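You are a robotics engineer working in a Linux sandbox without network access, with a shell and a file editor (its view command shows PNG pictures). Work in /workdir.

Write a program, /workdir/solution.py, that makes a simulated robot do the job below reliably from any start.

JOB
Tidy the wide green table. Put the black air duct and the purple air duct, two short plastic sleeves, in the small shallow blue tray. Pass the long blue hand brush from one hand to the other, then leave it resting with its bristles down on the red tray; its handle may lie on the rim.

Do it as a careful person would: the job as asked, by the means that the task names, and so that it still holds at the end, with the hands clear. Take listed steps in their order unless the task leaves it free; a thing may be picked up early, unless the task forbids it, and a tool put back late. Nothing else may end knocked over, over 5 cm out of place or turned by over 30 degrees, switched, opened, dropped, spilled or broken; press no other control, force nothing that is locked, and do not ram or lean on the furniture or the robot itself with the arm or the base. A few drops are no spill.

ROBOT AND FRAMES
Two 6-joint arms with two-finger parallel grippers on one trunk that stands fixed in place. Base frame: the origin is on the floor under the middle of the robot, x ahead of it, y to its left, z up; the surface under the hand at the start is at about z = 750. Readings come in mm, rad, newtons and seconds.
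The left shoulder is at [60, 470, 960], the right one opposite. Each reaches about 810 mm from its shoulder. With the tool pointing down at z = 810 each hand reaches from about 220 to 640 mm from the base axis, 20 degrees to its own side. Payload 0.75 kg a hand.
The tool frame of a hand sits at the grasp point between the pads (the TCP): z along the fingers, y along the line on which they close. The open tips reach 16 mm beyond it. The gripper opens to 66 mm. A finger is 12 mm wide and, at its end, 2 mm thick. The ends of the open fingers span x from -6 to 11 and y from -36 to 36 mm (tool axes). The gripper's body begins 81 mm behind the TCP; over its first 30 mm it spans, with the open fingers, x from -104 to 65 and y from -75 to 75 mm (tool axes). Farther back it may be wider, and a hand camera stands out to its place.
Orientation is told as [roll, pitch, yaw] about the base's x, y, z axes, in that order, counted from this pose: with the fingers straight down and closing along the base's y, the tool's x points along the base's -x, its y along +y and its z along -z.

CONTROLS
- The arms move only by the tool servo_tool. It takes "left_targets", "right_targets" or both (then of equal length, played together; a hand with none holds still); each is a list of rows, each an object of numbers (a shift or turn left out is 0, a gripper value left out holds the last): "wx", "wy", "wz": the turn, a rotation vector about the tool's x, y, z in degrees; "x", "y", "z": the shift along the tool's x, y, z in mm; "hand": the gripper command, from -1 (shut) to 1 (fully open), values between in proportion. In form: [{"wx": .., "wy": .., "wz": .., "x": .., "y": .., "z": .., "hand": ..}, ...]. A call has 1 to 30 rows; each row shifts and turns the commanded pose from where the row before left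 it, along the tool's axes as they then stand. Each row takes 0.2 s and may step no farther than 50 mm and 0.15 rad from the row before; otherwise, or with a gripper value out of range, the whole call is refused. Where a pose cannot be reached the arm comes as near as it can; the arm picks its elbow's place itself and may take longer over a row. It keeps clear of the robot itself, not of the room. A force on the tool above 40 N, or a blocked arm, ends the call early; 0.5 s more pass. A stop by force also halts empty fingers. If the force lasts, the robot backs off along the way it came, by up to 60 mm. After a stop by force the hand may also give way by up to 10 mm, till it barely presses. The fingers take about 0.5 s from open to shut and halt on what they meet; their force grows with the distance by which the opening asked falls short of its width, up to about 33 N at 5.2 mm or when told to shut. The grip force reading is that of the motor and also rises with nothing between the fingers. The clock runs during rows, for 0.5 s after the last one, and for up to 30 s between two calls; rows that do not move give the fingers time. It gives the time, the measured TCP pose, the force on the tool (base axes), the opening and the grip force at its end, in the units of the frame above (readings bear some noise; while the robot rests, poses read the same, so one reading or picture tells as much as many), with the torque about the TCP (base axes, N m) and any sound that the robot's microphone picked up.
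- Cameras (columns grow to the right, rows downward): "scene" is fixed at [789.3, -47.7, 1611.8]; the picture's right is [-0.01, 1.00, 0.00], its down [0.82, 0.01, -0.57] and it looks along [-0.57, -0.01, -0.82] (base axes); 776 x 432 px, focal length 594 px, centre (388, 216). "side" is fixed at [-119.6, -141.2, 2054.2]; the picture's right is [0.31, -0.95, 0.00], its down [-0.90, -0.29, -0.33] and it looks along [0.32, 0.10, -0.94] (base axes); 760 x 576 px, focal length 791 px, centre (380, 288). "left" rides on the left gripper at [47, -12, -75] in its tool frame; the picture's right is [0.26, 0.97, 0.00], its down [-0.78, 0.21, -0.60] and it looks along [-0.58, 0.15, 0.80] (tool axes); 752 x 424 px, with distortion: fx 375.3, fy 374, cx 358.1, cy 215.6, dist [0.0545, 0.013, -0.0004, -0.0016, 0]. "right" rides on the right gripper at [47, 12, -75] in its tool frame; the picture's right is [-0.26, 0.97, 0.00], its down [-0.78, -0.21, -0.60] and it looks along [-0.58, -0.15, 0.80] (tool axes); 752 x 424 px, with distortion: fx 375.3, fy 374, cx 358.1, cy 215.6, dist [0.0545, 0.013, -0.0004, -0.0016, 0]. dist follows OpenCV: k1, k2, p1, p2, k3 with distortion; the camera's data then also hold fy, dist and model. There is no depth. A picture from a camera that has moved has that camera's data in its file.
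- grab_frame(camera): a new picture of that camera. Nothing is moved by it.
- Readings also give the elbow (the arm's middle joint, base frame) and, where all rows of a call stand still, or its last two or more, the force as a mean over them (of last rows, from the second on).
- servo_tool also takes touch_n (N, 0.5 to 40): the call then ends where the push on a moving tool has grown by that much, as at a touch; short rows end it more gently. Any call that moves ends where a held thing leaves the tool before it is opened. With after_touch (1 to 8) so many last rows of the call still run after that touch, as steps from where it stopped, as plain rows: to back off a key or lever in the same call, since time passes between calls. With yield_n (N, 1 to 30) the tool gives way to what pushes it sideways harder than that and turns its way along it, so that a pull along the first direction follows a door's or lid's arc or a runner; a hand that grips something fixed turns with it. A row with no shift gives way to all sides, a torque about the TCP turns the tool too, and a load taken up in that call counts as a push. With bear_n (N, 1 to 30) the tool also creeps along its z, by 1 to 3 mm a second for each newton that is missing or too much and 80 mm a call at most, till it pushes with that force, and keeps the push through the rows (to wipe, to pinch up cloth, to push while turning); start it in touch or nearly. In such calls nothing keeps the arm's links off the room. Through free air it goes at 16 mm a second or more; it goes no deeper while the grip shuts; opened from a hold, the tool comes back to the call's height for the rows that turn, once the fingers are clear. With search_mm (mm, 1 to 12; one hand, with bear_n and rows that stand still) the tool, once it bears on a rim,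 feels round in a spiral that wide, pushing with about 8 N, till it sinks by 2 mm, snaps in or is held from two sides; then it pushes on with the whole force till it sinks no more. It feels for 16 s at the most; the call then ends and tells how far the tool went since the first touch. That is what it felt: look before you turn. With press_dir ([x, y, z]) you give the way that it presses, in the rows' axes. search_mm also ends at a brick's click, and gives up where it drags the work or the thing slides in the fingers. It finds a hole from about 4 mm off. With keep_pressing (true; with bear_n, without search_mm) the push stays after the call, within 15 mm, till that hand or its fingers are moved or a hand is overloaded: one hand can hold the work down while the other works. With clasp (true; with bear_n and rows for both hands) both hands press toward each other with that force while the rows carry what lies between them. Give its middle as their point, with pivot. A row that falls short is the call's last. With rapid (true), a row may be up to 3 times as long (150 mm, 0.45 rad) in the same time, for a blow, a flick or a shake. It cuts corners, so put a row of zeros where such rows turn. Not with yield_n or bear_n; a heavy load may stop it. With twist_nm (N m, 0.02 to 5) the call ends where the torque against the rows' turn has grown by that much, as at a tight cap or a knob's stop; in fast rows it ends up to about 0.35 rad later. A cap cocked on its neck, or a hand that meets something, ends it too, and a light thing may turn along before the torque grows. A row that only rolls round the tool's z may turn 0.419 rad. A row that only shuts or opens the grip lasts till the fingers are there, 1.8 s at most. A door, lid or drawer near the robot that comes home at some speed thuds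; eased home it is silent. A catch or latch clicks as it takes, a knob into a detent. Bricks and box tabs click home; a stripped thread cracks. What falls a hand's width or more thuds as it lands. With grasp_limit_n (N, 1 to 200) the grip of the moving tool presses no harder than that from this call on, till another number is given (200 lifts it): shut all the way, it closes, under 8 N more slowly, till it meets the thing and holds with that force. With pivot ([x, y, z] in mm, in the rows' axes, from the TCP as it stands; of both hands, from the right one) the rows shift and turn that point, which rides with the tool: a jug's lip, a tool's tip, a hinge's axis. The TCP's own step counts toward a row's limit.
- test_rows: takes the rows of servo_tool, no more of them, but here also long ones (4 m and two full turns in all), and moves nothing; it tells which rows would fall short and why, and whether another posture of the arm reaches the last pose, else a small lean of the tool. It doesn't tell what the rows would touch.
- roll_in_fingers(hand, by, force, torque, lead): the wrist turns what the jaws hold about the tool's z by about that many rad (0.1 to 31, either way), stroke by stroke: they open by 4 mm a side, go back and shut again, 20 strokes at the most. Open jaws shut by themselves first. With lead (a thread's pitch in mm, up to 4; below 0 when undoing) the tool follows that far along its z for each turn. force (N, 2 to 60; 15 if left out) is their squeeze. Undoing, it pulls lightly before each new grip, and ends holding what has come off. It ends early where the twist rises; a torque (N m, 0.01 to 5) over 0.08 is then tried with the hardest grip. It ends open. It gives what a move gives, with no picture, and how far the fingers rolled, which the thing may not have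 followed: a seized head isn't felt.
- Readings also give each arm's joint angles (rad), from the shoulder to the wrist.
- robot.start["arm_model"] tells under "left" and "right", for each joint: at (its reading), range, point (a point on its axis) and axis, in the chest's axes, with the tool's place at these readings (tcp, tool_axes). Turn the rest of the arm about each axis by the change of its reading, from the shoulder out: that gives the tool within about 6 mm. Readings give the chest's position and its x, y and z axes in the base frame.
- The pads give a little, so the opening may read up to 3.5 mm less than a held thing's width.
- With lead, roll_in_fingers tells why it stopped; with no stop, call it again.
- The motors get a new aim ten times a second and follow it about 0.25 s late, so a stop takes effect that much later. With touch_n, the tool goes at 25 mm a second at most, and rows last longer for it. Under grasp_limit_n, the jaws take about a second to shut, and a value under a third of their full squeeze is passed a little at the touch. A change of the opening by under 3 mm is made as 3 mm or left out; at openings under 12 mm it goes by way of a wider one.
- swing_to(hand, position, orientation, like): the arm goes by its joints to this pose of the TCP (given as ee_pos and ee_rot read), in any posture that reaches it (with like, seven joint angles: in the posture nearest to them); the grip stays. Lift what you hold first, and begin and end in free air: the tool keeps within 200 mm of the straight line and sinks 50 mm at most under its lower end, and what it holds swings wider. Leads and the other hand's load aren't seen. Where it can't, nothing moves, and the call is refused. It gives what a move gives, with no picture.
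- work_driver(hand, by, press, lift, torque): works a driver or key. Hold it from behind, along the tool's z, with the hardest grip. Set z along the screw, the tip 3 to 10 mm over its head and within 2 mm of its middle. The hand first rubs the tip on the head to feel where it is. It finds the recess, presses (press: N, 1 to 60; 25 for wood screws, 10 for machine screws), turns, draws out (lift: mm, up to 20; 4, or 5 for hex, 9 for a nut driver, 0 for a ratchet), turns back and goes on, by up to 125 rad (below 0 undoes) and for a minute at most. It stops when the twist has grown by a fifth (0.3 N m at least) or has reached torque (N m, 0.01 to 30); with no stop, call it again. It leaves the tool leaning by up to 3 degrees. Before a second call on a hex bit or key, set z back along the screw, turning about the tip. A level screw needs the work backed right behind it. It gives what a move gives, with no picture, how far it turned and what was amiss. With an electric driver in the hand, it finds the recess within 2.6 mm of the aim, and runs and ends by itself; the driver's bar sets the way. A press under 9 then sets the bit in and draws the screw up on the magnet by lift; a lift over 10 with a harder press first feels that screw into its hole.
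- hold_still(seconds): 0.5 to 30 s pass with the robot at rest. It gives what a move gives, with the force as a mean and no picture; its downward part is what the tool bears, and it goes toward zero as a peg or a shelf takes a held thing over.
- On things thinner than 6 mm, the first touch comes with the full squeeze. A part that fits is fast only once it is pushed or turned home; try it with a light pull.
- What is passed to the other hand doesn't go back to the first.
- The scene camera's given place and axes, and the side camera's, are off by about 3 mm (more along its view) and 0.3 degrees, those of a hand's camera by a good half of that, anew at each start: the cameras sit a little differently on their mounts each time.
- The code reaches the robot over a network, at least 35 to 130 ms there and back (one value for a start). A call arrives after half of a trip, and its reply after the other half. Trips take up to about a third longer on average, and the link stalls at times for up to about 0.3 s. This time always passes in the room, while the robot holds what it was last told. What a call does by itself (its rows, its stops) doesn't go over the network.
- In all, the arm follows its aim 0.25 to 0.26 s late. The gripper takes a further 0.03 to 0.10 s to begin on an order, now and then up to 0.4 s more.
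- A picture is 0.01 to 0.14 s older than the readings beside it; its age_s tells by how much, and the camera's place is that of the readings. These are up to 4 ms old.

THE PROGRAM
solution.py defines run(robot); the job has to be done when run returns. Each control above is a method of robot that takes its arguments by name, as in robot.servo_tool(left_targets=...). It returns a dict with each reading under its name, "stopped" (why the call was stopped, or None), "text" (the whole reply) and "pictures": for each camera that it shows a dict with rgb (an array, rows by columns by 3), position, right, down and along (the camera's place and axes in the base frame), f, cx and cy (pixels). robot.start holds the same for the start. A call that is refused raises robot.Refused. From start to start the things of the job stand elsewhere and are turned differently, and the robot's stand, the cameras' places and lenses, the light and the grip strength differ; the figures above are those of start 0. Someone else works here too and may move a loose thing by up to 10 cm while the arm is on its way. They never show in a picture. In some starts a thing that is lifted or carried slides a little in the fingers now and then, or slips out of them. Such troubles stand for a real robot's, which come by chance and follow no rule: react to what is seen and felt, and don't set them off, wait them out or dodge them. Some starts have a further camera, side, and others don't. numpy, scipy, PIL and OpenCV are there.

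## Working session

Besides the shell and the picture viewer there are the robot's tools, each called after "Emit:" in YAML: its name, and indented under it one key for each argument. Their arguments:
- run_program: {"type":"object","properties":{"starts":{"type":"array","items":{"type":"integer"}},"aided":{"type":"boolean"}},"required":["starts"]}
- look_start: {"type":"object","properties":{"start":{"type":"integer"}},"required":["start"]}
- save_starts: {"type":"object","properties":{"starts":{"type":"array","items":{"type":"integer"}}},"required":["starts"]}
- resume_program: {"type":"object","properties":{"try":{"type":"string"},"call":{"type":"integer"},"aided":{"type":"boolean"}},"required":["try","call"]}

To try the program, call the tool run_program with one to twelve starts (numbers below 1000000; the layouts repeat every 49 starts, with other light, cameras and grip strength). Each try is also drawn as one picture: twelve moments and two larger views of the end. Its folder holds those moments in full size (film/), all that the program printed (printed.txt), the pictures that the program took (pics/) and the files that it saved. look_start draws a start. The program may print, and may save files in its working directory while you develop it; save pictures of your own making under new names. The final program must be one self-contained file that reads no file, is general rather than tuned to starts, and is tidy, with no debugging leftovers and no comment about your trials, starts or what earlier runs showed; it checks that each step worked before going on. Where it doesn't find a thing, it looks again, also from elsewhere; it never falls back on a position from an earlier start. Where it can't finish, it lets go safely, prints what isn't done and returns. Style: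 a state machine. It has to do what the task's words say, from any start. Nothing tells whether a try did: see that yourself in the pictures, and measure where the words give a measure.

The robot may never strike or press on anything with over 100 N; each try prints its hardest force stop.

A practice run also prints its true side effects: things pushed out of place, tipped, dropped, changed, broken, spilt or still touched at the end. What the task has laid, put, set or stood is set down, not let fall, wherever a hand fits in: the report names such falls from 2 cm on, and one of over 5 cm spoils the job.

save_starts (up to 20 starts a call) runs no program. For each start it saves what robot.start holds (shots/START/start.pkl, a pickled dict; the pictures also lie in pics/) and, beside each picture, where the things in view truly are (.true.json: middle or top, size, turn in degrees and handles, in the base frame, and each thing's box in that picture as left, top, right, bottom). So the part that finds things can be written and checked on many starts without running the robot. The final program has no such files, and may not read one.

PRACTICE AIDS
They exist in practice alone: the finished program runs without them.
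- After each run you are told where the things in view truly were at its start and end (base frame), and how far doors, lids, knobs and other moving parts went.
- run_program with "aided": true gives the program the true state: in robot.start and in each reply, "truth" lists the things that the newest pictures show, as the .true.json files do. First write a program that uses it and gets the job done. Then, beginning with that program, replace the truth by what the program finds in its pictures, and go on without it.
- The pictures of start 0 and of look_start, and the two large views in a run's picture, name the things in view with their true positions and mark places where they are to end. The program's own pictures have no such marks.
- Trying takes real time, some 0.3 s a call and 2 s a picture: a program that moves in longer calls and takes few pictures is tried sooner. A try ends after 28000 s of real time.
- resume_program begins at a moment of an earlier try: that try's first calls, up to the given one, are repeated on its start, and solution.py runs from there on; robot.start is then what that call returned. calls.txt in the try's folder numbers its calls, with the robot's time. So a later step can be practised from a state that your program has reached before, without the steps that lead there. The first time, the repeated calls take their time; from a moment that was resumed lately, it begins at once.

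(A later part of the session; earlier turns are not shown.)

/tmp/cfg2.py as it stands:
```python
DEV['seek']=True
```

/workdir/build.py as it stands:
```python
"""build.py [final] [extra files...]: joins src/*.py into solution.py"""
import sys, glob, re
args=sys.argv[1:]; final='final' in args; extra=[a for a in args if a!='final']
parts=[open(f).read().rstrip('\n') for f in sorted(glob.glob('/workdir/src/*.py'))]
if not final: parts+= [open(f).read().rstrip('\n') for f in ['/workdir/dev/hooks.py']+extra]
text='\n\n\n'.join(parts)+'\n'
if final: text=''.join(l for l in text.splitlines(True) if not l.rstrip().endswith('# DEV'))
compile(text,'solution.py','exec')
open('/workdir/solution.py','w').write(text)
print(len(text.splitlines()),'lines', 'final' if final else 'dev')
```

```bash
cd /workdir; cat src/50_plans.py
```

```text
# ------------------------------------------------------------------ choosing grips and places
# Each plan is the cheapest of many options; costs stand for a stretched arm, little room and the like.

DUCT_WIDTH, HEAD_WIDTH, NECK_WIDTH = 2 * DUCT_RADIUS, 2 * HEAD_HALF_WIDTH, 2 * HANDLE_RADIUS
MOST_COST = 70.0   # a plan that costs more is not worth trying
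STAND_OFF = 36.0   # how far short of a grip the hand takes its last look
MEETING_Z = TABLE_Z + RED_TRAY[2] + 32


class Grip:
    """A way to hold a thing: the tool's pose in the thing's frame, and the width between the pads."""

    def __init__(self, point, axes, depth, width, cost, sag=0.0, end=None, roll=0.0):
        self.held = pose(point, axes) @ pose((-0.5, 0.0, depth - 15.0))   # once the pads have squared the thing up
        self.pose = pose(point, turn((roll, 0, 0)) @ axes) @ pose((-0.5, 0.0, depth - 15.0))
        self.width, self.cost = width, cost
        self.sag = sag   # the angle by which the thing may sink
        self.end = end   # the brush's end toward which the hand leans


def cheapest(options, further_cost, limit=MOST_COST):
    """The option of the least total cost, from (first cost, option) pairs: (cost, option), or (inf, None)."""
    best = math.inf, None
    for cost, option in sorted(options, key=lambda pair: pair[0]):
        if cost >= limit:
            break
        cost += further_cost(option)
        if cost < limit:
            best, limit = (cost, option), cost
    return best


def crowding(world, points, but=None):
    """The cost of the hand's points being near other things; inf where they are in one."""
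    room = min(gap(points, world.in_the_way(but)), gap(points, [(PLATFORM, np.eye(4), 0.0)]) - 3)
    if room < -5 or (points[:, 2] - TABLE_Z).min() < 2:
        return math.inf
    return short_of(room, 9, 2.5) + short_of(world.clutter_gap(points), 10, 8)


def duct_grips(duct):
    """Grips across the sleeve, from above, however the duct lies."""
    axis, back = duct.pose[:3, 2], duct.pose[:3, :3].T
    yaws = math.atan2(axis[1], axis[0]) + np.radians(np.arange(-180, 180, 15))
    for yaw, lean in product(yaws, (-20, 0, 10, 20, 30, 40, 48)):
        axes = tool_axes(yaw, math.radians(lean))
        if abs(axes[:, 1] @ axis) < 0.2:
            yield Grip((0, 0, 13 + 3.5 * axis[2]), back @ axes, 8.0, DUCT_WIDTH, (lean / 25) ** 2 + (lean < 0))


def brush_grips():
    """Each hand takes one end of the brush and leans away from the other.

    The head's flat sides hold it the better, the nearer to its balance point. In a grip on the
    neck the handle's end bears against the hand; that grip may come from the side, too.
    """
    grips = []
    for end, inward, places, leans in (("front", 0.0, (-112, -95, -75, -55), range(0, 61, 10)),
                                       ("rear", math.pi, (5, -15, -35), (0, 11, 22))):
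        for x, lean, roll in product(places, leans, (np.eye(3), HALF_TURN)):
            cost = ((x - BRUSH_BALANCE) / 48) ** 4 + ((lean - 15) / 30) ** 2
            axes = tool_axes(inward, math.radians(lean)) @ roll
            grips.append(Grip((x, 0, 52), axes, 13.0, HEAD_WIDTH, cost, 0.06 + abs(x - BRUSH_BALANCE) / 900, end))
    for (x, lean), tilt in product(((40, 30), (48, 38), (54, 43)), (0, -15, 15, -30, 30, -45, 45, -72, 72, -88, 88)):
        square = 90 * round(tilt / 100)
        axes = turn((math.radians(square), 0, 0)) @ tool_axes(math.pi, math.radians(lean))
        grips.append(Grip(handle_axis(x), axes, 8.0 if square else 13.0, NECK_WIDTH, 4 + abs(tilt) / 5, 0.16, "rear",
                          math.radians(tilt - square)))
    return grips


BRUSH_GRIPS = brush_grips()
TAKING_GRIPS = [g for g in BRUSH_GRIPS if abs(g.pose[2, 1]) < 0.01]


def fetch_opening(world, thing, grip):
    """The cost of reaching round a thing, and the opening that leaves most room inside and outside the fingers."""
    def cost(opening):
        points = hand_points(opening)
        way_in = np.vstack([carry(thing.pose @ grip.pose, points - (0, 0, back)) for back in (0, STAND_OFF / 2)])
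        return crowding(world, way_in, thing)

    swung = carry(thing.pose @ grip.pose @ inverse(grip.held), thing.points)
    swing = short_of(gap(swung, world.obstacles(thing)), 0, 3) if (grip.pose != grip.held).any() else 0.0
    openings = [min(grip.width + 2 * side, FULL_OPENING) for side in (10.5, 7, 4.5, 3)]
    return cheapest([(swing + short_of((o - grip.width) / 2, 10, 2.5), o) for o in openings], cost)


def fetch_options(arm, thing):
    """The grips on a thing that the arm reaches, each with its first cost."""
    grips = BRUSH_GRIPS if thing.name == "brush" else duct_grips(thing)
    options = [(g.cost + arm.strain(thing.pose @ g.pose), g) for g in grips]
    return [(cost, g) for cost, g in options if cost < math.inf]


def wrist_turned(arm, T):
    """The cost of a wrist that is turned far from its middle."""
    q = arm.link.solve(arm.as_read(T))
    return (q[5] / 1.3) ** 2 + (q[3] / 0.8) ** 2


def plan_duct_fetch(world, arm, duct, limit):
    """The cost and the grip with which this hand picks a duct up."""
    options = [(cost + wrist_turned(arm, duct.pose @ g.pose), g) for cost, g in fetch_options(arm, duct)]
    return cheapest(options, lambda grip: fetch_opening(world, duct, grip)[0], limit)


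def plan_place(world, arm, thing, held, width, places, further_cost):
    """The cheapest of these places for a thing, held with the tool at this pose in its frame."""
    costs, poses = (np.array(column) for column in zip(*places))
    points = hand_points(width + 10)

    def further(T):
        cost = arm.twist(T @ held)
        cost += further_cost(T) if cost < math.inf else 0
        return cost + (crowding(world, carry(T @ held, points), thing) if cost < math.inf else 0)

    return cheapest(zip(costs + arm.stretch(poses @ held), poses), further)


def attitudes_to_set_down(thing, lay):
    """How a thing may be set down, with a cost each: upright, or a duct also inverted or as it lay."""
    return [(0.0, np.eye(3))] + [(4.0, UPSIDE_DOWN), (10.0, lay[:3, :3])] * (not thing.period)


def plan_stow(world, arm, alone):
    """Where the held duct is to stand in the tray; while it is alone there, it leaves room for the other."""
    tray, duct, held = world.things["blue tray"], arm.load, inverse(arm.grip)
    others = [(s, t.pose, 0.0) for t in world.resting() if t is not tray for s in t.obstacle]
    places = [(cost + (abs(along) - 33) ** 2 / 40, duct.set_on(tray.pose @ standing(along, 0, yaw, TRAY_FLOOR), attitude))
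              for along in ((-33, 33) if alone else (-42, -33, -24, 24, 33, 42))
              for yaw in np.radians(np.arange(0, 360, 15))
              for cost, attitude in attitudes_to_set_down(duct, arm.pose @ arm.grip)]

    def further(T):
        room = gap(carry(T, duct.points), others)
        return math.inf if room < 1 else short_of(room, 12, 3) + wrist_turned(arm, T @ held)

    return plan_place(world, arm, duct, held, DUCT_WIDTH, places, further)[1]


def brush_rests():
    """The poses, in the red tray's frame, in which the bristles stand on its floor and the handle lies on its rim."""
    inner = np.array(RED_TRAY[:2]) / 2 - TRAY_RIM
    head = box(HEAD_FRONT, HEAD_REAR, -HEAD_HALF_WIDTH, HEAD_HALF_WIDTH, 0, 0)
    toe = np.array([HEAD_FRONT + 4, 0, 0])
    rests = []
    for yaw, across, front in product(np.radians(np.arange(-30, 31, 7.5)), range(-45, 46, 15), (-97, -88, -75, -60, -50)):
        start = np.array([front, across, TRAY_FLOOR])
        to_rim = min((np.sign(d) * side - p) / d for d, side, p in zip(heading(yaw), inner, start) if abs(d) > 1e-6)
        crossing = to_rim + toe[0]
        rise = RED_TRAY[2] - TRAY_FLOOR - (handle_axis(crossing)[2] - HANDLE_RADIUS - 0.5)
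        T = pose(start, turn(UP * yaw) @ turn((0, -rise / to_rim, 0))) @ pose(-toe)
        room = (inner - np.abs(carry(T, head)[:, :2])).min()
        square = abs((start + to_rim * heading(yaw))[1]) < inner[1] - 22
        if room > 11 and square and 36 < crossing < 100:
            cost = short_of(room, 22, 6) + (np.linalg.norm(T[:2, 3]) / 60) ** 2 + (yaw / 0.5) ** 2
            rests += [(cost, T), (cost, pose(axes=HALF_TURN) @ T)]
    return rests


BRUSH_RESTS = brush_rests()


def plan_rest(world, arm, held, width):
    """The cost and the pose of the best rest for the brush, held with the tool at this pose in its frame."""
    tray, brush = world.things["red tray"], world.things["brush"]
    return plan_place(world, arm, brush, held, width, [(cost, tray.pose @ T) for cost, T in BRUSH_RESTS],
                      lambda T: short_of(world.clutter_gap(carry(T, brush.points)), 15, 8))


def laying_costs(world, arm):
    """Tells for a grip what it would cost this hand to lay the brush down with it."""
    return cache(lambda grip: plan_rest(world, arm, grip.held, grip.width)[0] + 6 * (grip.width == NECK_WIDTH))


def hands_apart(giving, taking):
    """The cost of the two hands being near each other, at these poses in the brush's frame."""
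    if abs(giving[0, 3] - taking[0, 3]) < 50:
        return math.inf
    room = gap(carry(taking, hand_points(HEAD_WIDTH + 22)),
               [(s, giving @ T, 0.0) for s, T in hand_bodies(HEAD_WIDTH + 22)])
    return math.inf if room < 15 else short_of(room, 35, 10)


def plan_meeting(world, holds):
    """The cost and the pose of the brush where two hands meet; holds tells the tool's pose on it for each arm."""
    tray = world.things["red tray"].pose
    left, right = (holds[world.arms[side]] for side in ("left", "right"))
    toward_left = math.pi / 2 if left[0, 3] > right[0, 3] else -math.pi / 2
    steps = np.array(list(product((-60, -30, 0, 30), (-80, -40, 0, 40, 80), (-0.3, 0, 0.3))))
    poses = np.array([standing(tray[0, 3] - 35 + x, tray[1, 3] + 150 + y, toward_left + yaw, MEETING_Z)
                      for x, y, yaw in steps])
    costs = ((steps / (50, 70, 0.4)) ** 2).sum(1) + sum(arm.stretch(poses @ G) for arm, G in holds.items())

    def further(T):
        cost = sum(arm.twist(T @ G @ pose((0, 0, -back))) / 2 for arm, G in holds.items() for back in (0, 70))
        hands = np.vstack([carry(T @ G, hand_points(FULL_OPENING)) for G in holds.values()])
        return cost + (crowding(world, hands, world.things["brush"]) if cost < math.inf else 0)

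    return cheapest(zip(costs, poses), further, 30.0)


def plan_taking(world, giver, held, laying, limit=MOST_COST):
    """The cost and the grip for the hand that takes the brush from the giver's tool at this pose on it."""
    def further(grip):
        cost = laying(grip)
        cost += hands_apart(held, grip.pose) if cost < limit else 0
        return cost + (plan_meeting(world, {giver: held, world.other(giver): grip.pose})[0] if cost < limit else 0)

    return cheapest([(g.cost, g) for g in TAKING_GRIPS if (g.end == "rear") == (g.pose[0, 3] > held[0, 3])],
                    further, limit)


def plan_brush_fetch(world, giver, brush, limit):
    """The cost and the grip with which this hand picks the brush up for the other to take over and lay down."""
    laying = laying_costs(world, world.other(giver))
    least = {end: cheapest([(g.cost, g) for g in TAKING_GRIPS if g.end != end], laying, limit)[0]
             for end in ("front", "rear")}

    def further(grip):
        cost = fetch_opening(world, brush, grip)[0] - least[grip.end]
        return cost + (plan_taking(world, giver, grip.held, laying, limit)[0] if cost < math.inf else 0)

    return cheapest([(cost + least[g.end], g) for cost, g in fetch_options(giver, brush)], further, limit)


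def plan_brush_refetch(world, arm, brush, limit):
    """The cost and the grip with which this hand picks the brush up to lay it down itself."""
    laying = laying_costs(world, arm)
    return cheapest(fetch_options(arm, brush), lambda grip: fetch_opening(world, brush, grip)[0] + laying(grip), limit)


def handiest_grip(world, arm, passed):
    """The cost and the grip with which this hand best goes on with the brush, wherever that lies."""
    laying = laying_costs(world, arm if passed else world.other(arm))
    return cheapest([(g.cost, g) for g in TAKING_GRIPS],
                    laying if passed else lambda grip: plan_taking(world, arm, grip.held, laying)[0])


def free_spots(world, thing, lay, sequels):
    """Places on the bare table, between the arms, with room all round for the thing; each with a cost.

    That includes the cheapest of the sequels, which are (cost, arm, grip) for picking it up again.
    """
    bodies, places = world.obstacles(thing), []
    for x, y, yaw in product(range(230, 500, 30), range(-110, 200, 30), np.radians(np.arange(0, 360, 30))):
        for cost, attitude in attitudes_to_set_down(thing, lay):
            T = thing.set_on(standing(x, y, yaw), attitude)
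            points = carry(T, thing.points)
            if points[points[:, 2] < TABLE_Z + 5, 0].min() > world.near_edge - 20:
                room = min(gap(points, bodies), world.clutter_gap(points))
                if room > 10:
                    cost += min((c + arm.strain(T @ grip.pose) for c, arm, grip in sequels), default=0)
                    places.append((cost + short_of(room, 40, 8) + ((x - 330) / 150) ** 2 + (y / 100) ** 2, T))
    return sorted(places, key=lambda place: place[0])[:150]


def plan_spot(world, arm, thing, held, width, spots):
    """The cost and the pose of the best of these spots for a thing, held with the tool at this pose in its frame."""
    return plan_place(world, arm, thing, held, width, spots, lambda T: 0.0) if spots else (math.inf, None)


def plan_shift(world, arm, thing, spots, limit):
    """The cost and the grip with which this hand moves a thing to one of these spots."""
    least = min((cost for cost, _ in spots), default=math.inf)

    def further(grip):
        cost = fetch_opening(world, thing, grip)[0] - least
        return cost + (plan_spot(world, arm, thing, grip.held, grip.width, spots)[0] if cost < math.inf else 0)

    return cheapest([(cost + least, g) for cost, g in fetch_options(arm, thing)], further, limit)


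def plan_view(world, arm, poses, points):
    """The cost and the pose of a hand, turned as one of these poses and back from it, that has the points in view."""
    bodies, points = world.around(arm), points[::max(len(points) // 40, 1)]
    views = [((aside / 60) ** 2 + ((back - 110) / 50) ** 2, T @ pose((aside, 0, -back)))
             for T, aside, back in product(poses, range(-60, 61, 20), (70, 100, 130))]
    return cheapest([(cost + 6 * (1 - arm.shows(V, points)), V) for cost, V in views],
                    lambda V: arm.strain(V) / 3 + short_of(gap(arm.points(V), bodies), 30, 5), 200.0)


def plan_lookout(world, arm, points, height):
    """The cost and the pose of a hand that looks down on the points from about this height over them."""
    above = points.mean(axis=0) + UP * (height - 110)
    poses = [pose(above, tool_axes(yaw, lean)) for yaw in np.radians(np.arange(-90, 91, 30)) for lean in (-0.3, 0.1, 0.5)]
    return plan_view(world, arm, poses, points)
```

```bash
cd /workdir; cat src/60_job.py; cat dev/hooks.py dev/drop.py
```

```text
# ------------------------------------------------------------------ the job

MOST_SETBACKS = 14   # for each thing
MOST_STEPS = 400
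FAIR_COST = 40.0     # where the plain way costs more, the thing may first be moved to a better spot
SWAP_COST = 35.0     # for a giver of the brush that is not the first hand to have held it


class Job:
    """The state machine. Each state is a method that does one step, checks it and returns the next state."""

    def __init__(self, robot):
        self.robot, self.world = robot, World(robot)
        things = self.world.things
        self.left, self.right = (self.world.arms[side] for side in ("left", "right"))
        self.red, self.blue, self.brush = (things[name] for name in ("red tray", "blue tray", "brush"))
        self.ducts = [things["black duct"], things["purple duct"]]
        self.trays = {**dict.fromkeys(self.ducts, self.blue), self.brush: self.red}   # in the order of the job
        self.setbacks = dict.fromkeys(self.trays, 0)
        self.done = set()         # the things that have been set down in their trays and seen there
        self.unseen = set()       # the things that lie askew and have not been looked at closely
        self.shifted = set()      # the things that have been moved to a better spot
        self.giver = None         # the hand that first held the brush
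        self.taker = None         # the hand that it has been passed to
        self.thing = self.ducts[0]
        self.arm = self.grip = None
        self.purpose = None       # the state that deals with the thing once it is held
        self.stopped_arm = None

    def run(self):
        state = self.survey
        for _ in range(MOST_STEPS):
            self.world.debug_state(self, state)  # DEV
            try:
                state = state()
            except Stopped as stop:
                self.stopped_arm, state = stop.arm, self.recover
            if state is None:
                break
        undone = [thing.name for thing in self.trays if thing not in self.done]
        print("Not done: " + ", ".join(undone) if undone else "The job is done.")

    # ---- steps that several states share

    def setback(self, state, weight=1):
        """Counts a failed step, and goes on with this state unless there have been too many."""
        self.setbacks[self.thing] += weight
        return state if self.setbacks[self.thing] < MOST_SETBACKS else self.choose

    def park(self, arm):
        sign = 1 if arm is self.left else -1
        spot = pose((340, sign * 400, 980), tool_axes(-sign * 0.25))
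        if not arm.load and distance(arm.pose, spot) > 30:
            self.world.travel(arm, spot)

    def lose(self, thing):
        """Forgets where a thing is and how it lies."""
        thing.pose, thing.askew = None, True
        self.unseen.add(thing)
        self.done.discard(thing)
        self.shifted.discard(thing)

    def look_down_on(self, points, height, thing):
        """Seeks a thing with the camera of the free hand that gets the better view of the points."""
        world = self.world
        plans = [(*plan_lookout(world, arm, points, height), arm) for arm in (self.left, self.right) if not arm.load]
        _, view, arm = min(plans, key=lambda plan: plan[0])
        if view is None:
            return None
        self.park(world.other(arm))
        arm.set_opening(FULL_OPENING)
        world.travel(arm, view)
        return world.look(arm, thing, anew=True)

    def back_off_to_view(self, arm, thing, T):
        """Takes the hand to where it sees the thing, turned as T and back from it."""
        view = plan_view(self.world, arm, [T], carry(thing.pose, thing.points))[1]
        self.world.travel(arm, T @ pose((0, 0, -100)) if view is None else view)

    def reach_in(self, arm, thing, opening):
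        """Brings the open fingers round the thing, looking on the way; tells whether they got there."""
        def goal(back=0.0):
            return thing.pose @ self.grip.pose @ pose((0, 0, -back))

        if abs(arm.opening - opening) > 2:
            arm.set_opening(opening)
        arm.move(goal(STAND_OFF + 6), within=8.0)
        for back in (STAND_OFF - 10, 0.0, 0.0):
            expected, changes = goal(), self.world.changes
            if self.world.look(arm, thing) is False or offset(goal(), expected, 60) > 15 or self.world.changes > changes:
                return False
            if arm.miss(goal(back)) < 3.5:
                return True
            arm.move(goal(back), pace=9.0, within=2.0)
        if arm.miss(goal()) > 5:
            arm.troubles.append(goal())
            return False
        return True

    def take_hold(self, arm, thing, opening):
        """Reaches in and shuts the fingers; tells whether they hold the thing, and else draws them back."""
        if self.reach_in(arm, thing, opening):
            arm.set_opening(0.0)
            if -6 < arm.opening - self.grip.width < 10:
                thing.pose = thing.pose @ self.grip.pose @ inverse(self.grip.held)
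                arm.load, arm.grip, arm.sag = thing, inverse(arm.pose) @ thing.pose, self.grip.sag
                return True
            arm.troubles.append(arm.pose)
            arm.set_opening(max(opening, arm.opening + 6))
        arm.draw_back(60)
        return False

    def let_go(self, arm, side):
        """Opens the fingers by so much a side and draws them back."""
        arm.load = None
        arm.set_opening(arm.opening + 2 * side)
        arm.draw_back(50)

    def above(self, arm, place, level):
        """The hand's pose with the held thing over a place, and all of it higher than this level."""
        goal = place @ inverse(arm.grip)
        return shifted(goal, UP * (level - arm.points(goal)[-len(arm.load.points):, 2].min()))

    def set_down(self, arm, place, side):
        """Lowers the held thing onto its place and lets it go."""
        thing, goal = arm.load, place @ inverse(arm.grip)
        above = min(arm.pose[2, 3] - goal[2, 3], 30.0)
        arm.move(shifted(goal, UP * above), pace=10.0, within=3.0)
        arm.move(shifted(goal, -1.5 * UP), pace=6.0)
        if arm.pose[2, 3] > goal[2, 3] + 3:
            arm.move(shifted(goal, -1.5 * UP), pace=6.0)
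        thing.pose = shifted(place, (arm.pose - goal)[:3, 3] * (1, 1, 0))
        thing.askew = place[2, 2] < 0.9999
        self.let_go(arm, side)

    def in_its_tray(self, thing):
        """Tells whether a duct lies in the blue tray, or the brush has its bristles down in the red one."""
        tray = self.trays[thing]
        if thing.pose is None or tray.pose is None:
            return False
        points = carry(thing.pose, thing.points)
        if thing is self.brush:
            points = points[thing.points[:, 2] < 1]
        low = points[:, 2].min() < TABLE_Z + TRAY_FLOOR + 14
        return low and tray.inset(points).min() > 2 and (thing is not self.brush or thing.pose[2, 2] > 0.9)

    def put_in(self, arm, tray, place, side):
        """Sets the held thing down at a place in a tray, unless that has moved or the thing has slid."""
        world, rim = self.world, TABLE_Z + tray.size[2]
        expected, in_tray = tray.pose, inverse(tray.pose) @ place
        world.travel(arm, self.above(arm, place, rim + 25))
        for last_look in (False, True):
            world.survey([tray] + [arm.load] * (arm.load is self.brush))
            if tray.pose is not None:
                world.look(arm)
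            if tray.pose is None or offset(tray.pose, expected, 80) > (6 if last_look else 15) or not arm.holds():
                return self.setback(self.choose)
            expected = tray.pose
            if not last_look:
                arm.move(self.above(arm, tray.pose @ in_tray, rim + 10), pace=10.0, within=3.0)
        self.set_down(arm, tray.pose @ in_tray, side)
        return self.verify

    # ---- the states

    def survey(self):
        """Finds the things with the fixed cameras."""
        world = self.world
        world.survey([thing for thing in world.things.values() if thing not in self.done and not world.holder(thing)])
        return self.choose

    def choose(self):
        """Decides what comes next."""
        waiting = [t for t in self.trays if t not in self.done and self.setbacks[t] < MOST_SETBACKS]
        for arm in (self.left, self.right):
            if arm.load and not arm.holds():
                self.stopped_arm = arm
                return self.recover
            if arm.load:
                self.thing, self.arm = arm.load, arm
                if arm.load not in waiting:
                    return self.put_aside
                return self.search if self.trays[arm.load].pose is None else self.purpose
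        if not waiting:
            return self.check
        thing = self.thing = waiting[0]
        if thing.pose is None or self.trays[thing].pose is None:
            return self.search
        return self.study if thing in self.unseen else self.approach

    def search(self):
        """Looks again with the arms out of the way, and then with a hand's camera along the table."""
        world = self.world
        missing = self.trays[self.thing] if self.trays[self.thing].pose is None else self.thing
        for arm in (self.left, self.right):
            self.park(arm)
        self.survey()
        if missing.pose is None and missing is self.thing and not missing.askew:
            self.lose(missing)
            self.survey()
        for y in (100, -100, 300, -300):
            if missing.pose is None:
                self.look_down_on(box(240, 480, y - 80, y + 80, TABLE_Z, TABLE_Z), 300, missing)
        if missing.pose is None:
            missing.not_at.clear()
        return self.setback(self.choose, 5 if missing.pose is None else 1)

    def study(self):
        """Looks closely at a thing that has fallen, to learn how it lies."""
        thing = self.thing
        place = thing.pose
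        if self.look_down_on(carry(place, thing.points), 230 if thing is self.brush else 140, thing):
            self.unseen.discard(thing)
            return self.approach
        thing.not_at.append(place)
        self.lose(thing)
        return self.setback(self.choose)

    def spots(self, arm, lay):
        """The spots to which this hand may shift the thing, which lies or hangs so."""
        sequels = []
        for hand in self.hands() if self.thing is self.brush else ():
            cost, grip = handiest_grip(self.world, hand, passed=bool(self.taker))
            sequels += [(cost + SWAP_COST * (hand is not arm), hand, grip)] * bool(grip)
        return free_spots(self.world, self.thing, lay, sequels)

    def hands(self):
        """The hands that may pick the thing up: the brush does not go back once it has been passed."""
        return [self.taker] if self.thing is self.brush and self.taker else [self.left, self.right]

    def plan(self):
        """Chooses the hand and the grip for picking the thing up, and what is to follow."""
        world, thing = self.world, self.thing
        if thing is not self.brush:
            purpose, planner = self.stow, plan_duct_fetch
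        else:
            purpose, planner = (self.lay, plan_brush_refetch) if self.taker else (self.present, plan_brush_fetch)
        limit, self.grip = MOST_COST, None
        for arm in [self.left] if purpose == self.stow else self.hands():
            swap = SWAP_COST * (purpose == self.present and self.giver is world.other(arm))
            cost, grip = planner(world, arm, thing, limit - swap)
            world.debug_plans([(cost, grip, arm)])  # DEV
            if grip:
                limit, self.arm, self.grip, self.purpose = cost + swap, arm, grip, purpose
        if limit > FAIR_COST and not (self.grip and thing in self.shifted):
            for arm in self.hands():
                cost, grip = plan_shift(world, arm, thing, self.spots(arm, thing.pose), limit)
                world.debug_plans([(cost, grip, arm)])  # DEV
                if grip:
                    limit, self.arm, self.grip, self.purpose = cost, arm, grip, self.shift

    def approach(self):
        """Takes a hand to where it sees the thing from near its grip."""
        world, thing = self.world, self.thing
        self.plan()
        if self.grip is None:
            self.lose(thing)
            return self.setback(self.choose, 4)
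        self.park(world.other(self.arm))
        place, changes = thing.pose, world.changes
        self.back_off_to_view(self.arm, thing, place @ self.grip.pose)
        if not world.look(self.arm, thing):
            thing.not_at.append(place)
            self.arm.troubles.append(place @ self.grip.pose)
            thing.pose = None
            return self.setback(self.survey)
        if not thing.askew:
            world.near_edge = min(world.near_edge, carry(thing.pose, thing.middle)[0])
        as_planned = offset(thing.pose, place, 100) < 22 and world.changes == changes
        return self.pick if as_planned else self.setback(self.approach, 0.5)

    def pick(self):
        """Takes hold of the thing and lifts it."""
        arm, thing = self.arm, self.thing
        opening = fetch_opening(self.world, thing, self.grip)[1]
        if opening is None or not self.take_hold(arm, thing, opening):
            return self.setback(self.approach)
        thing.not_at, thing.witnesses = [], []
        if thing is self.brush:
            self.giver = self.giver or arm
        arm.move(shifted(arm.pose, 15 * UP), pace=8.0)
        return self.choose

    def stow(self):
        """Sets the held duct down in the blue tray."""
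        world, arm = self.world, self.arm
        others = [duct for duct in self.ducts if duct is not self.thing and self.in_its_tray(duct)]
        place = plan_stow(world, arm, alone=not others)
        return self.setback(self.shift, 3) if place is None else self.put_in(arm, self.blue, place, 4.5)

    def present(self):
        """Holds the brush out to the other hand."""
        world, giver = self.world, self.arm
        world.survey([self.red], forget=False)
        held, taker = inverse(giver.grip), world.other(giver)
        grip = plan_taking(world, giver, held, laying_costs(world, taker))[1]
        if grip is None:
            return self.setback(self.shift, 3)
        self.grip = grip
        world.travel(giver, plan_meeting(world, {giver: held, taker: grip.pose})[1] @ held)
        world.look(giver)
        world.survey([self.brush])
        return self.take_over if giver.holds() else self.choose

    def take_over(self):
        """The other hand takes hold of the brush, and the first lets go."""
        world, giver, brush = self.world, self.arm, self.brush
        taker = world.other(giver)
        self.back_off_to_view(taker, brush, brush.pose @ self.grip.pose)
        if not (world.look(taker, brush) and giver.holds() and self.take_hold(taker, brush, self.grip.width + 22)):
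            self.park(taker)
            return self.setback(self.choose)
        self.arm, self.purpose = taker, self.lay
        self.let_go(giver, 11)
        if taker.holds():
            self.taker = taker
            self.park(giver)
            world.look(taker)
            world.survey([brush])
        return self.choose

    def lay(self):
        """Lays the held brush down with its bristles in the red tray."""
        world, arm = self.world, self.arm
        self.taker = arm
        self.park(world.other(arm))
        place = plan_rest(world, arm, inverse(arm.grip), self.grip.width)[1]
        return self.setback(self.shift, 3) if place is None else self.put_in(arm, self.red, place, 7)

    def verify(self):
        """Makes sure that the thing which was set down rests in its tray."""
        world, arm, thing = self.world, self.arm, self.thing
        self.back_off_to_view(arm, thing, arm.pose @ pose((0, 0, 40)))
        seen = world.look(arm, thing)
        if not seen or not self.in_its_tray(thing):
            thing.askew = True
            seen = self.look_down_on(carry(thing.pose, thing.points), 230 if thing is self.brush else 140, thing)
        if not seen:
            self.lose(thing)
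        elif self.in_its_tray(thing):
            self.done.add(thing)
            return self.choose
        return self.setback(self.choose, 2)

    def shift(self):
        """Sets the held thing down on a free part of the table."""
        world, arm, thing = self.world, self.arm, self.thing
        spots = self.spots(arm, arm.pose @ arm.grip)
        place = plan_spot(world, arm, thing, inverse(arm.grip), arm.opening, spots)[1]
        if place is None:
            return self.setback(self.choose, MOST_SETBACKS)
        world.travel(arm, self.above(arm, place, TABLE_Z + 20))
        world.look(arm)
        self.set_down(arm, place, 7)
        self.shifted.add(thing)
        return self.setback(self.choose)

    def recover(self):
        """After a move has been stopped: notes what has fallen, and gets the hand clear."""
        world, arm = self.world, self.stopped_arm
        self.setbacks[self.thing] += 1
        world.note(self.robot.hold_still(seconds=1.0))
        fallen = [hand for hand in (self.left, self.right) if hand.load and not hand.holds()]
        for hand in fallen:
            self.lose(hand.load)
            hand.load = None
        if not fallen:
            arm.troubles.append(arm.pose)
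        if self.setbacks[self.thing] > 2 * MOST_SETBACKS:
            return None
        if arm.load:
            arm.move(shifted(arm.pose, 15 * UP + arm.relief()), pace=8.0)
            return self.choose
        arm.set_opening(arm.opening + 10)
        arm.draw_back(40)
        for hand in (self.left, self.right):
            self.park(hand)
        return self.survey

    def put_aside(self):
        """Gives the held thing up: it is set down on a free spot, or else on whatever is below it."""
        arm = self.arm
        if self.setbacks[self.thing] < MOST_SETBACKS + 4:
            self.shift()
        if arm.load:
            lowest = carry(arm.pose @ arm.grip, arm.load.points)
            drop = (lowest[:, 2] - self.world.support(lowest)).min()
            arm.move(shifted(arm.pose, -drop * UP), pace=6.0)
            arm.load.pose, arm.load.askew = arm.pose @ arm.grip, True
            self.let_go(arm, 7)
        return self.choose

    def check(self):
        """Takes the hands away and makes sure that everything is still in its tray."""
        world = self.world
        for arm in (self.left, self.right):
            self.park(arm)
        places = {thing: thing.pose for thing in self.done}
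        world.survey([self.red, self.blue] + list(self.done))
        for thing, place in places.items():
            if not self.in_its_tray(thing):
                self.thing, thing.pose, thing.askew = thing, place, True
                height = 230 if thing is self.brush else 140
                if not (self.look_down_on(carry(place, thing.points), height, thing) and self.in_its_tray(thing)):
                    self.lose(thing)
                    return self.setback(self.choose, 2)
        for arm in (self.left, self.right):
            self.park(arm)
        return None


def run(robot):
    Job(robot).run()
import pickle as _pickle, time as _time
np.set_printoptions(precision=1, suppress=True, linewidth=170)
DEV = dict(n=0, truth=None, calls=0, t=0.0, noside=False)
class Logged:
    def __init__(self, robot):
        self._r = robot; self.start = robot.start; self.Refused = robot.Refused
        DEV['truth'] = robot.start.get('truth')
        if DEV['noside']: self.start['pictures'].pop('side', None)
    def __getattr__(self, name):
        f = getattr(self._r, name)
        def call(**kw):
            r = f(**kw); DEV['calls'] += 1
            if r.get('truth'):
                DEV['truth'] = tr = r['truth']
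                for t in (tr.get('things', []) if isinstance(tr, dict) else tr):
                    if t['name'].endswith('tray') and 'centre' in t:
                        old = DEV.setdefault(t['name'], t['centre'])
                        if np.abs(np.subtract(old, t['centre'])).max() > 4: log('TRAY', t['name'], I(np.subtract(t['centre'], old))); DEV[t['name']] = t['centre']
            if 'time_s' in r: DEV['t'] = r['time_s']
            if r.get('stopped'): log('STOP', name, r['stopped'], '|', r['text'][:300].replace('\n', ' / '))
            return r
        return call
def log(*a): print(f"[{DEV['calls']:3d} {DEV['t']:5.1f}]", *a, flush=True)
def true_of(name, T):
    tr = DEV['truth']
    if not tr: return None
    if isinstance(tr, dict): tr = tr.get('things', [])
    key = {'brush': 'hand brush', 'red tray': 'red reject tray', 'blue tray': 'blue tray'}.get(name, 'air duct')
    c = [t for t in tr if t['name'] == key and 'centre' in t]
    return min(c, key=lambda t: np.linalg.norm(np.array(t['centre']) - T[:3, 3])) if c else None
def I(v): return '[' + ','.join(f'{x:.0f}' for x in v) + ']'
def true_pitch(t):
    d = np.array(t['handles'][0]) - t['centre']
    return np.degrees(np.arctan2(d[2], np.hypot(d[0], d[1])) - np.arctan2(23.7, 84.5))
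def tell(name, T):
    h = {'brush': 39, 'red tray': 35, 'blue tray': 14}.get(name, 13)
    c = carry(T, (0, 0, h)); tilt = np.degrees(np.arccos(min(1, T[2, 2])))
    t = true_of(name, T)
    s = name.split()[0][:3] + ('k' if 'black' in name else '') + ('e' + I(c - t['centre']) if t else I(c))
    if name == 'brush':
        e = np.degrees(Rotation.from_matrix(T[:3, :3]).as_euler('xyz'))
        s += f"p{-e[1]:.0f}r{e[0]:.0f}"
        if t: s += f"(p{true_pitch(t):.0f}t{t['tilt']})"
    elif tilt > 1 or (t and t['tilt']): s += f"t{tilt:.0f}" + (f"({t['tilt']})" if t else '')
    return s
def _debug(self, view, guesses, arm=None, tag=''):
    DEV['n'] += 1
    im = view.rgb[:, :, ::-1].astype(np.uint8).copy()
    names = []
    for g in guesses:
        name = next((t.name for t in self.things.values() if t.shape is g.shape), '?')
        _, at, _, _ = view.outline(g.shape, g.pose, g.hiders + [b for o in guesses if o is not g for b in o.bodies()])
        for p in at: cv2.circle(im, tuple(np.round(p * 8).astype(int).tolist()), 10, (0, 255, 255) if g.confirmed() else (0, 0, 255), -1, cv2.LINE_AA, 3)
        if g.in_view or not g.whole: names.append(f"{tell(name, g.pose)}{g.seen}/{g.telling}{'' if g.confirmed() else '?'}")
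    cv2.imwrite(f"dbg_{DEV['n']:03d}.jpg", im, [cv2.IMWRITE_JPEG_QUALITY, 80])
    log(f"pic {DEV['n']} {tag}", *([arm.side[0] + I(arm.pose[:3, 3]) + 'sk' + I(arm.skew[:3]) + I(np.degrees(arm.skew[3:]))] if arm else []), *names)
World.debug = _debug
def _desc(g):
    if g is None: return 'None'
    z=g.pose[:3,2]
    if not g.end: return f"l{np.degrees(np.arccos(-z[2])):.0f}"
    fl='F' if g.pose[0,0]*(1 if g.end=='front' else -1)>0 else 'N'
    return f"{g.pose[0,3]:.0f}{g.end[0]}{np.degrees(np.arcsin(abs(z[0]))):.0f}{fl}"+(f"r{np.degrees(np.arctan2(z[1],-z[2])):.0f}" if abs(z[1])>.01 else '')
World.debug_plans = lambda self, plans: log('plans', *[f"{a.side}:{c:.1f} {_desc(g)};" for c, g, a in plans])
World.debug_route = lambda self, arm, r: log(f'route {arm.side} room {r[0]:.0f} from', I(r[1][:3, 3]), 'to', I(r[3][:3, 3]), len(r[2]))
World.debug_state = lambda self, job, state: log('==', state.__name__, job.thing and job.thing.name, job.arm and job.arm.side, _desc(job.grip), 'open', job.left.opening, job.right.opening)
_run = run
def run(robot):
    import io, contextlib, traceback
    with open('log.txt', 'w') as f:
        with contextlib.redirect_stdout(f):
            try: _run(Logged(robot))
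            except Exception: print(traceback.format_exc())
    lines = open('log.txt').read().splitlines()
    seq = [l.split('==')[1].split() for l in lines if '==' in l]
    print(' '.join(w[0][:4] + (f'({w[2][0]}{w[3]})' if w[0] in ('present', 'lay', 'shift') else '') for w in seq if w[0] != 'choose'))
    print('\n'.join([l[:110] for l in lines if 'STOP' in l or 'TRAY' in l or 'SLID' in l][:8] + lines[-1:] if lines[-1] else lines[-8:]))
def _lag(self, lag, likely):
    if np.abs(lag - likely).max() > 0.012: log('lag', self.side, I(1000 * lag), I(1000 * likely), I(self.way))
Arm.debug_lag = _lag
def _seek(self, thing, place, score, g):
    if DEV.get('seek'): log('  seek', I(place[:3, 3]), f'm{score:.3f}', tell(thing.name, g.pose), 'z', I(10 * g.pose[:3, 2]), f'{g.seen}/{g.telling}/{g.in_view} c{g.closeness:.2f}')
World.debug_seek = _seek
_track = World.track
def _tracking(self, view, holder, *a):
    old = holder.grip; g = _track(self, view, holder, *a)
    d = step_between(inverse(old), inverse(holder.grip))
    if not holder.load.period: d[5] = 0
    if np.linalg.norm(d[:3]) > (14 if holder.load.period else 5) or np.linalg.norm(d[3:]) > 0.17: log('SLID', holder.load.name, I(d[:3]), I(np.degrees(d[3:])))
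    return g
World.track = _tracking
# development only: lets the held thing fall part-way through a carry
def _install_drops():
    follow = Arm.follow
    state_hook = World.debug_state
    def debug_state(self, job, state):
        DEV['state'], DEV['job'] = state.__name__, job
        state_hook(self, job, state)
    World.debug_state = debug_state
    def dropping(self, path, **kw):
        if 'drops' not in DEV:
            key = int(round(abs(self.robot.start['left_ee_pos'][0]) * 10))
            rng = np.random.default_rng(key)
            DEV['drops'] = [(n, s[rng.integers(len(s))], rng.uniform(0.15, 0.95)) for n, s in DROPS]
        for d in DEV['drops']:
            if self.load and self.load.name == d[0] and DEV['state'] == d[1] and len(path) > 4:
                far = np.linalg.norm(self.link.forward(path[-1])[:2, 3] - self.reading[:2, 3])
                if far < 40: continue
                DEV['drops'].remove(d)
                follow(self, path[:max(1, int(len(path) * d[2]))])
                log('STOP dropping', d[0], d[1], I(self.pose[:3, 3]))
                self.set_opening(66.0); self.robot.hold_still(seconds=0.6); self.set_opening(0.0)
                raise Stopped(self, 'dropped')
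        follow(self, path, **kw)
    Arm.follow = dropping
_install_drops()
```

```bash
cd /workdir; echo "DEV['seek']=False" > /tmp/cfg2.py; python3 build.py /tmp/cfg2.py; python3 -c "
print([l+49*k for l,k in zip([12,16,17,19,20,21,23,24,25,26,27],range(13,30))])"
```

```text
1993 lines dev
[649, 702, 752, 803, 853, 903, 954, 1004, 1054, 1104, 1154]
```

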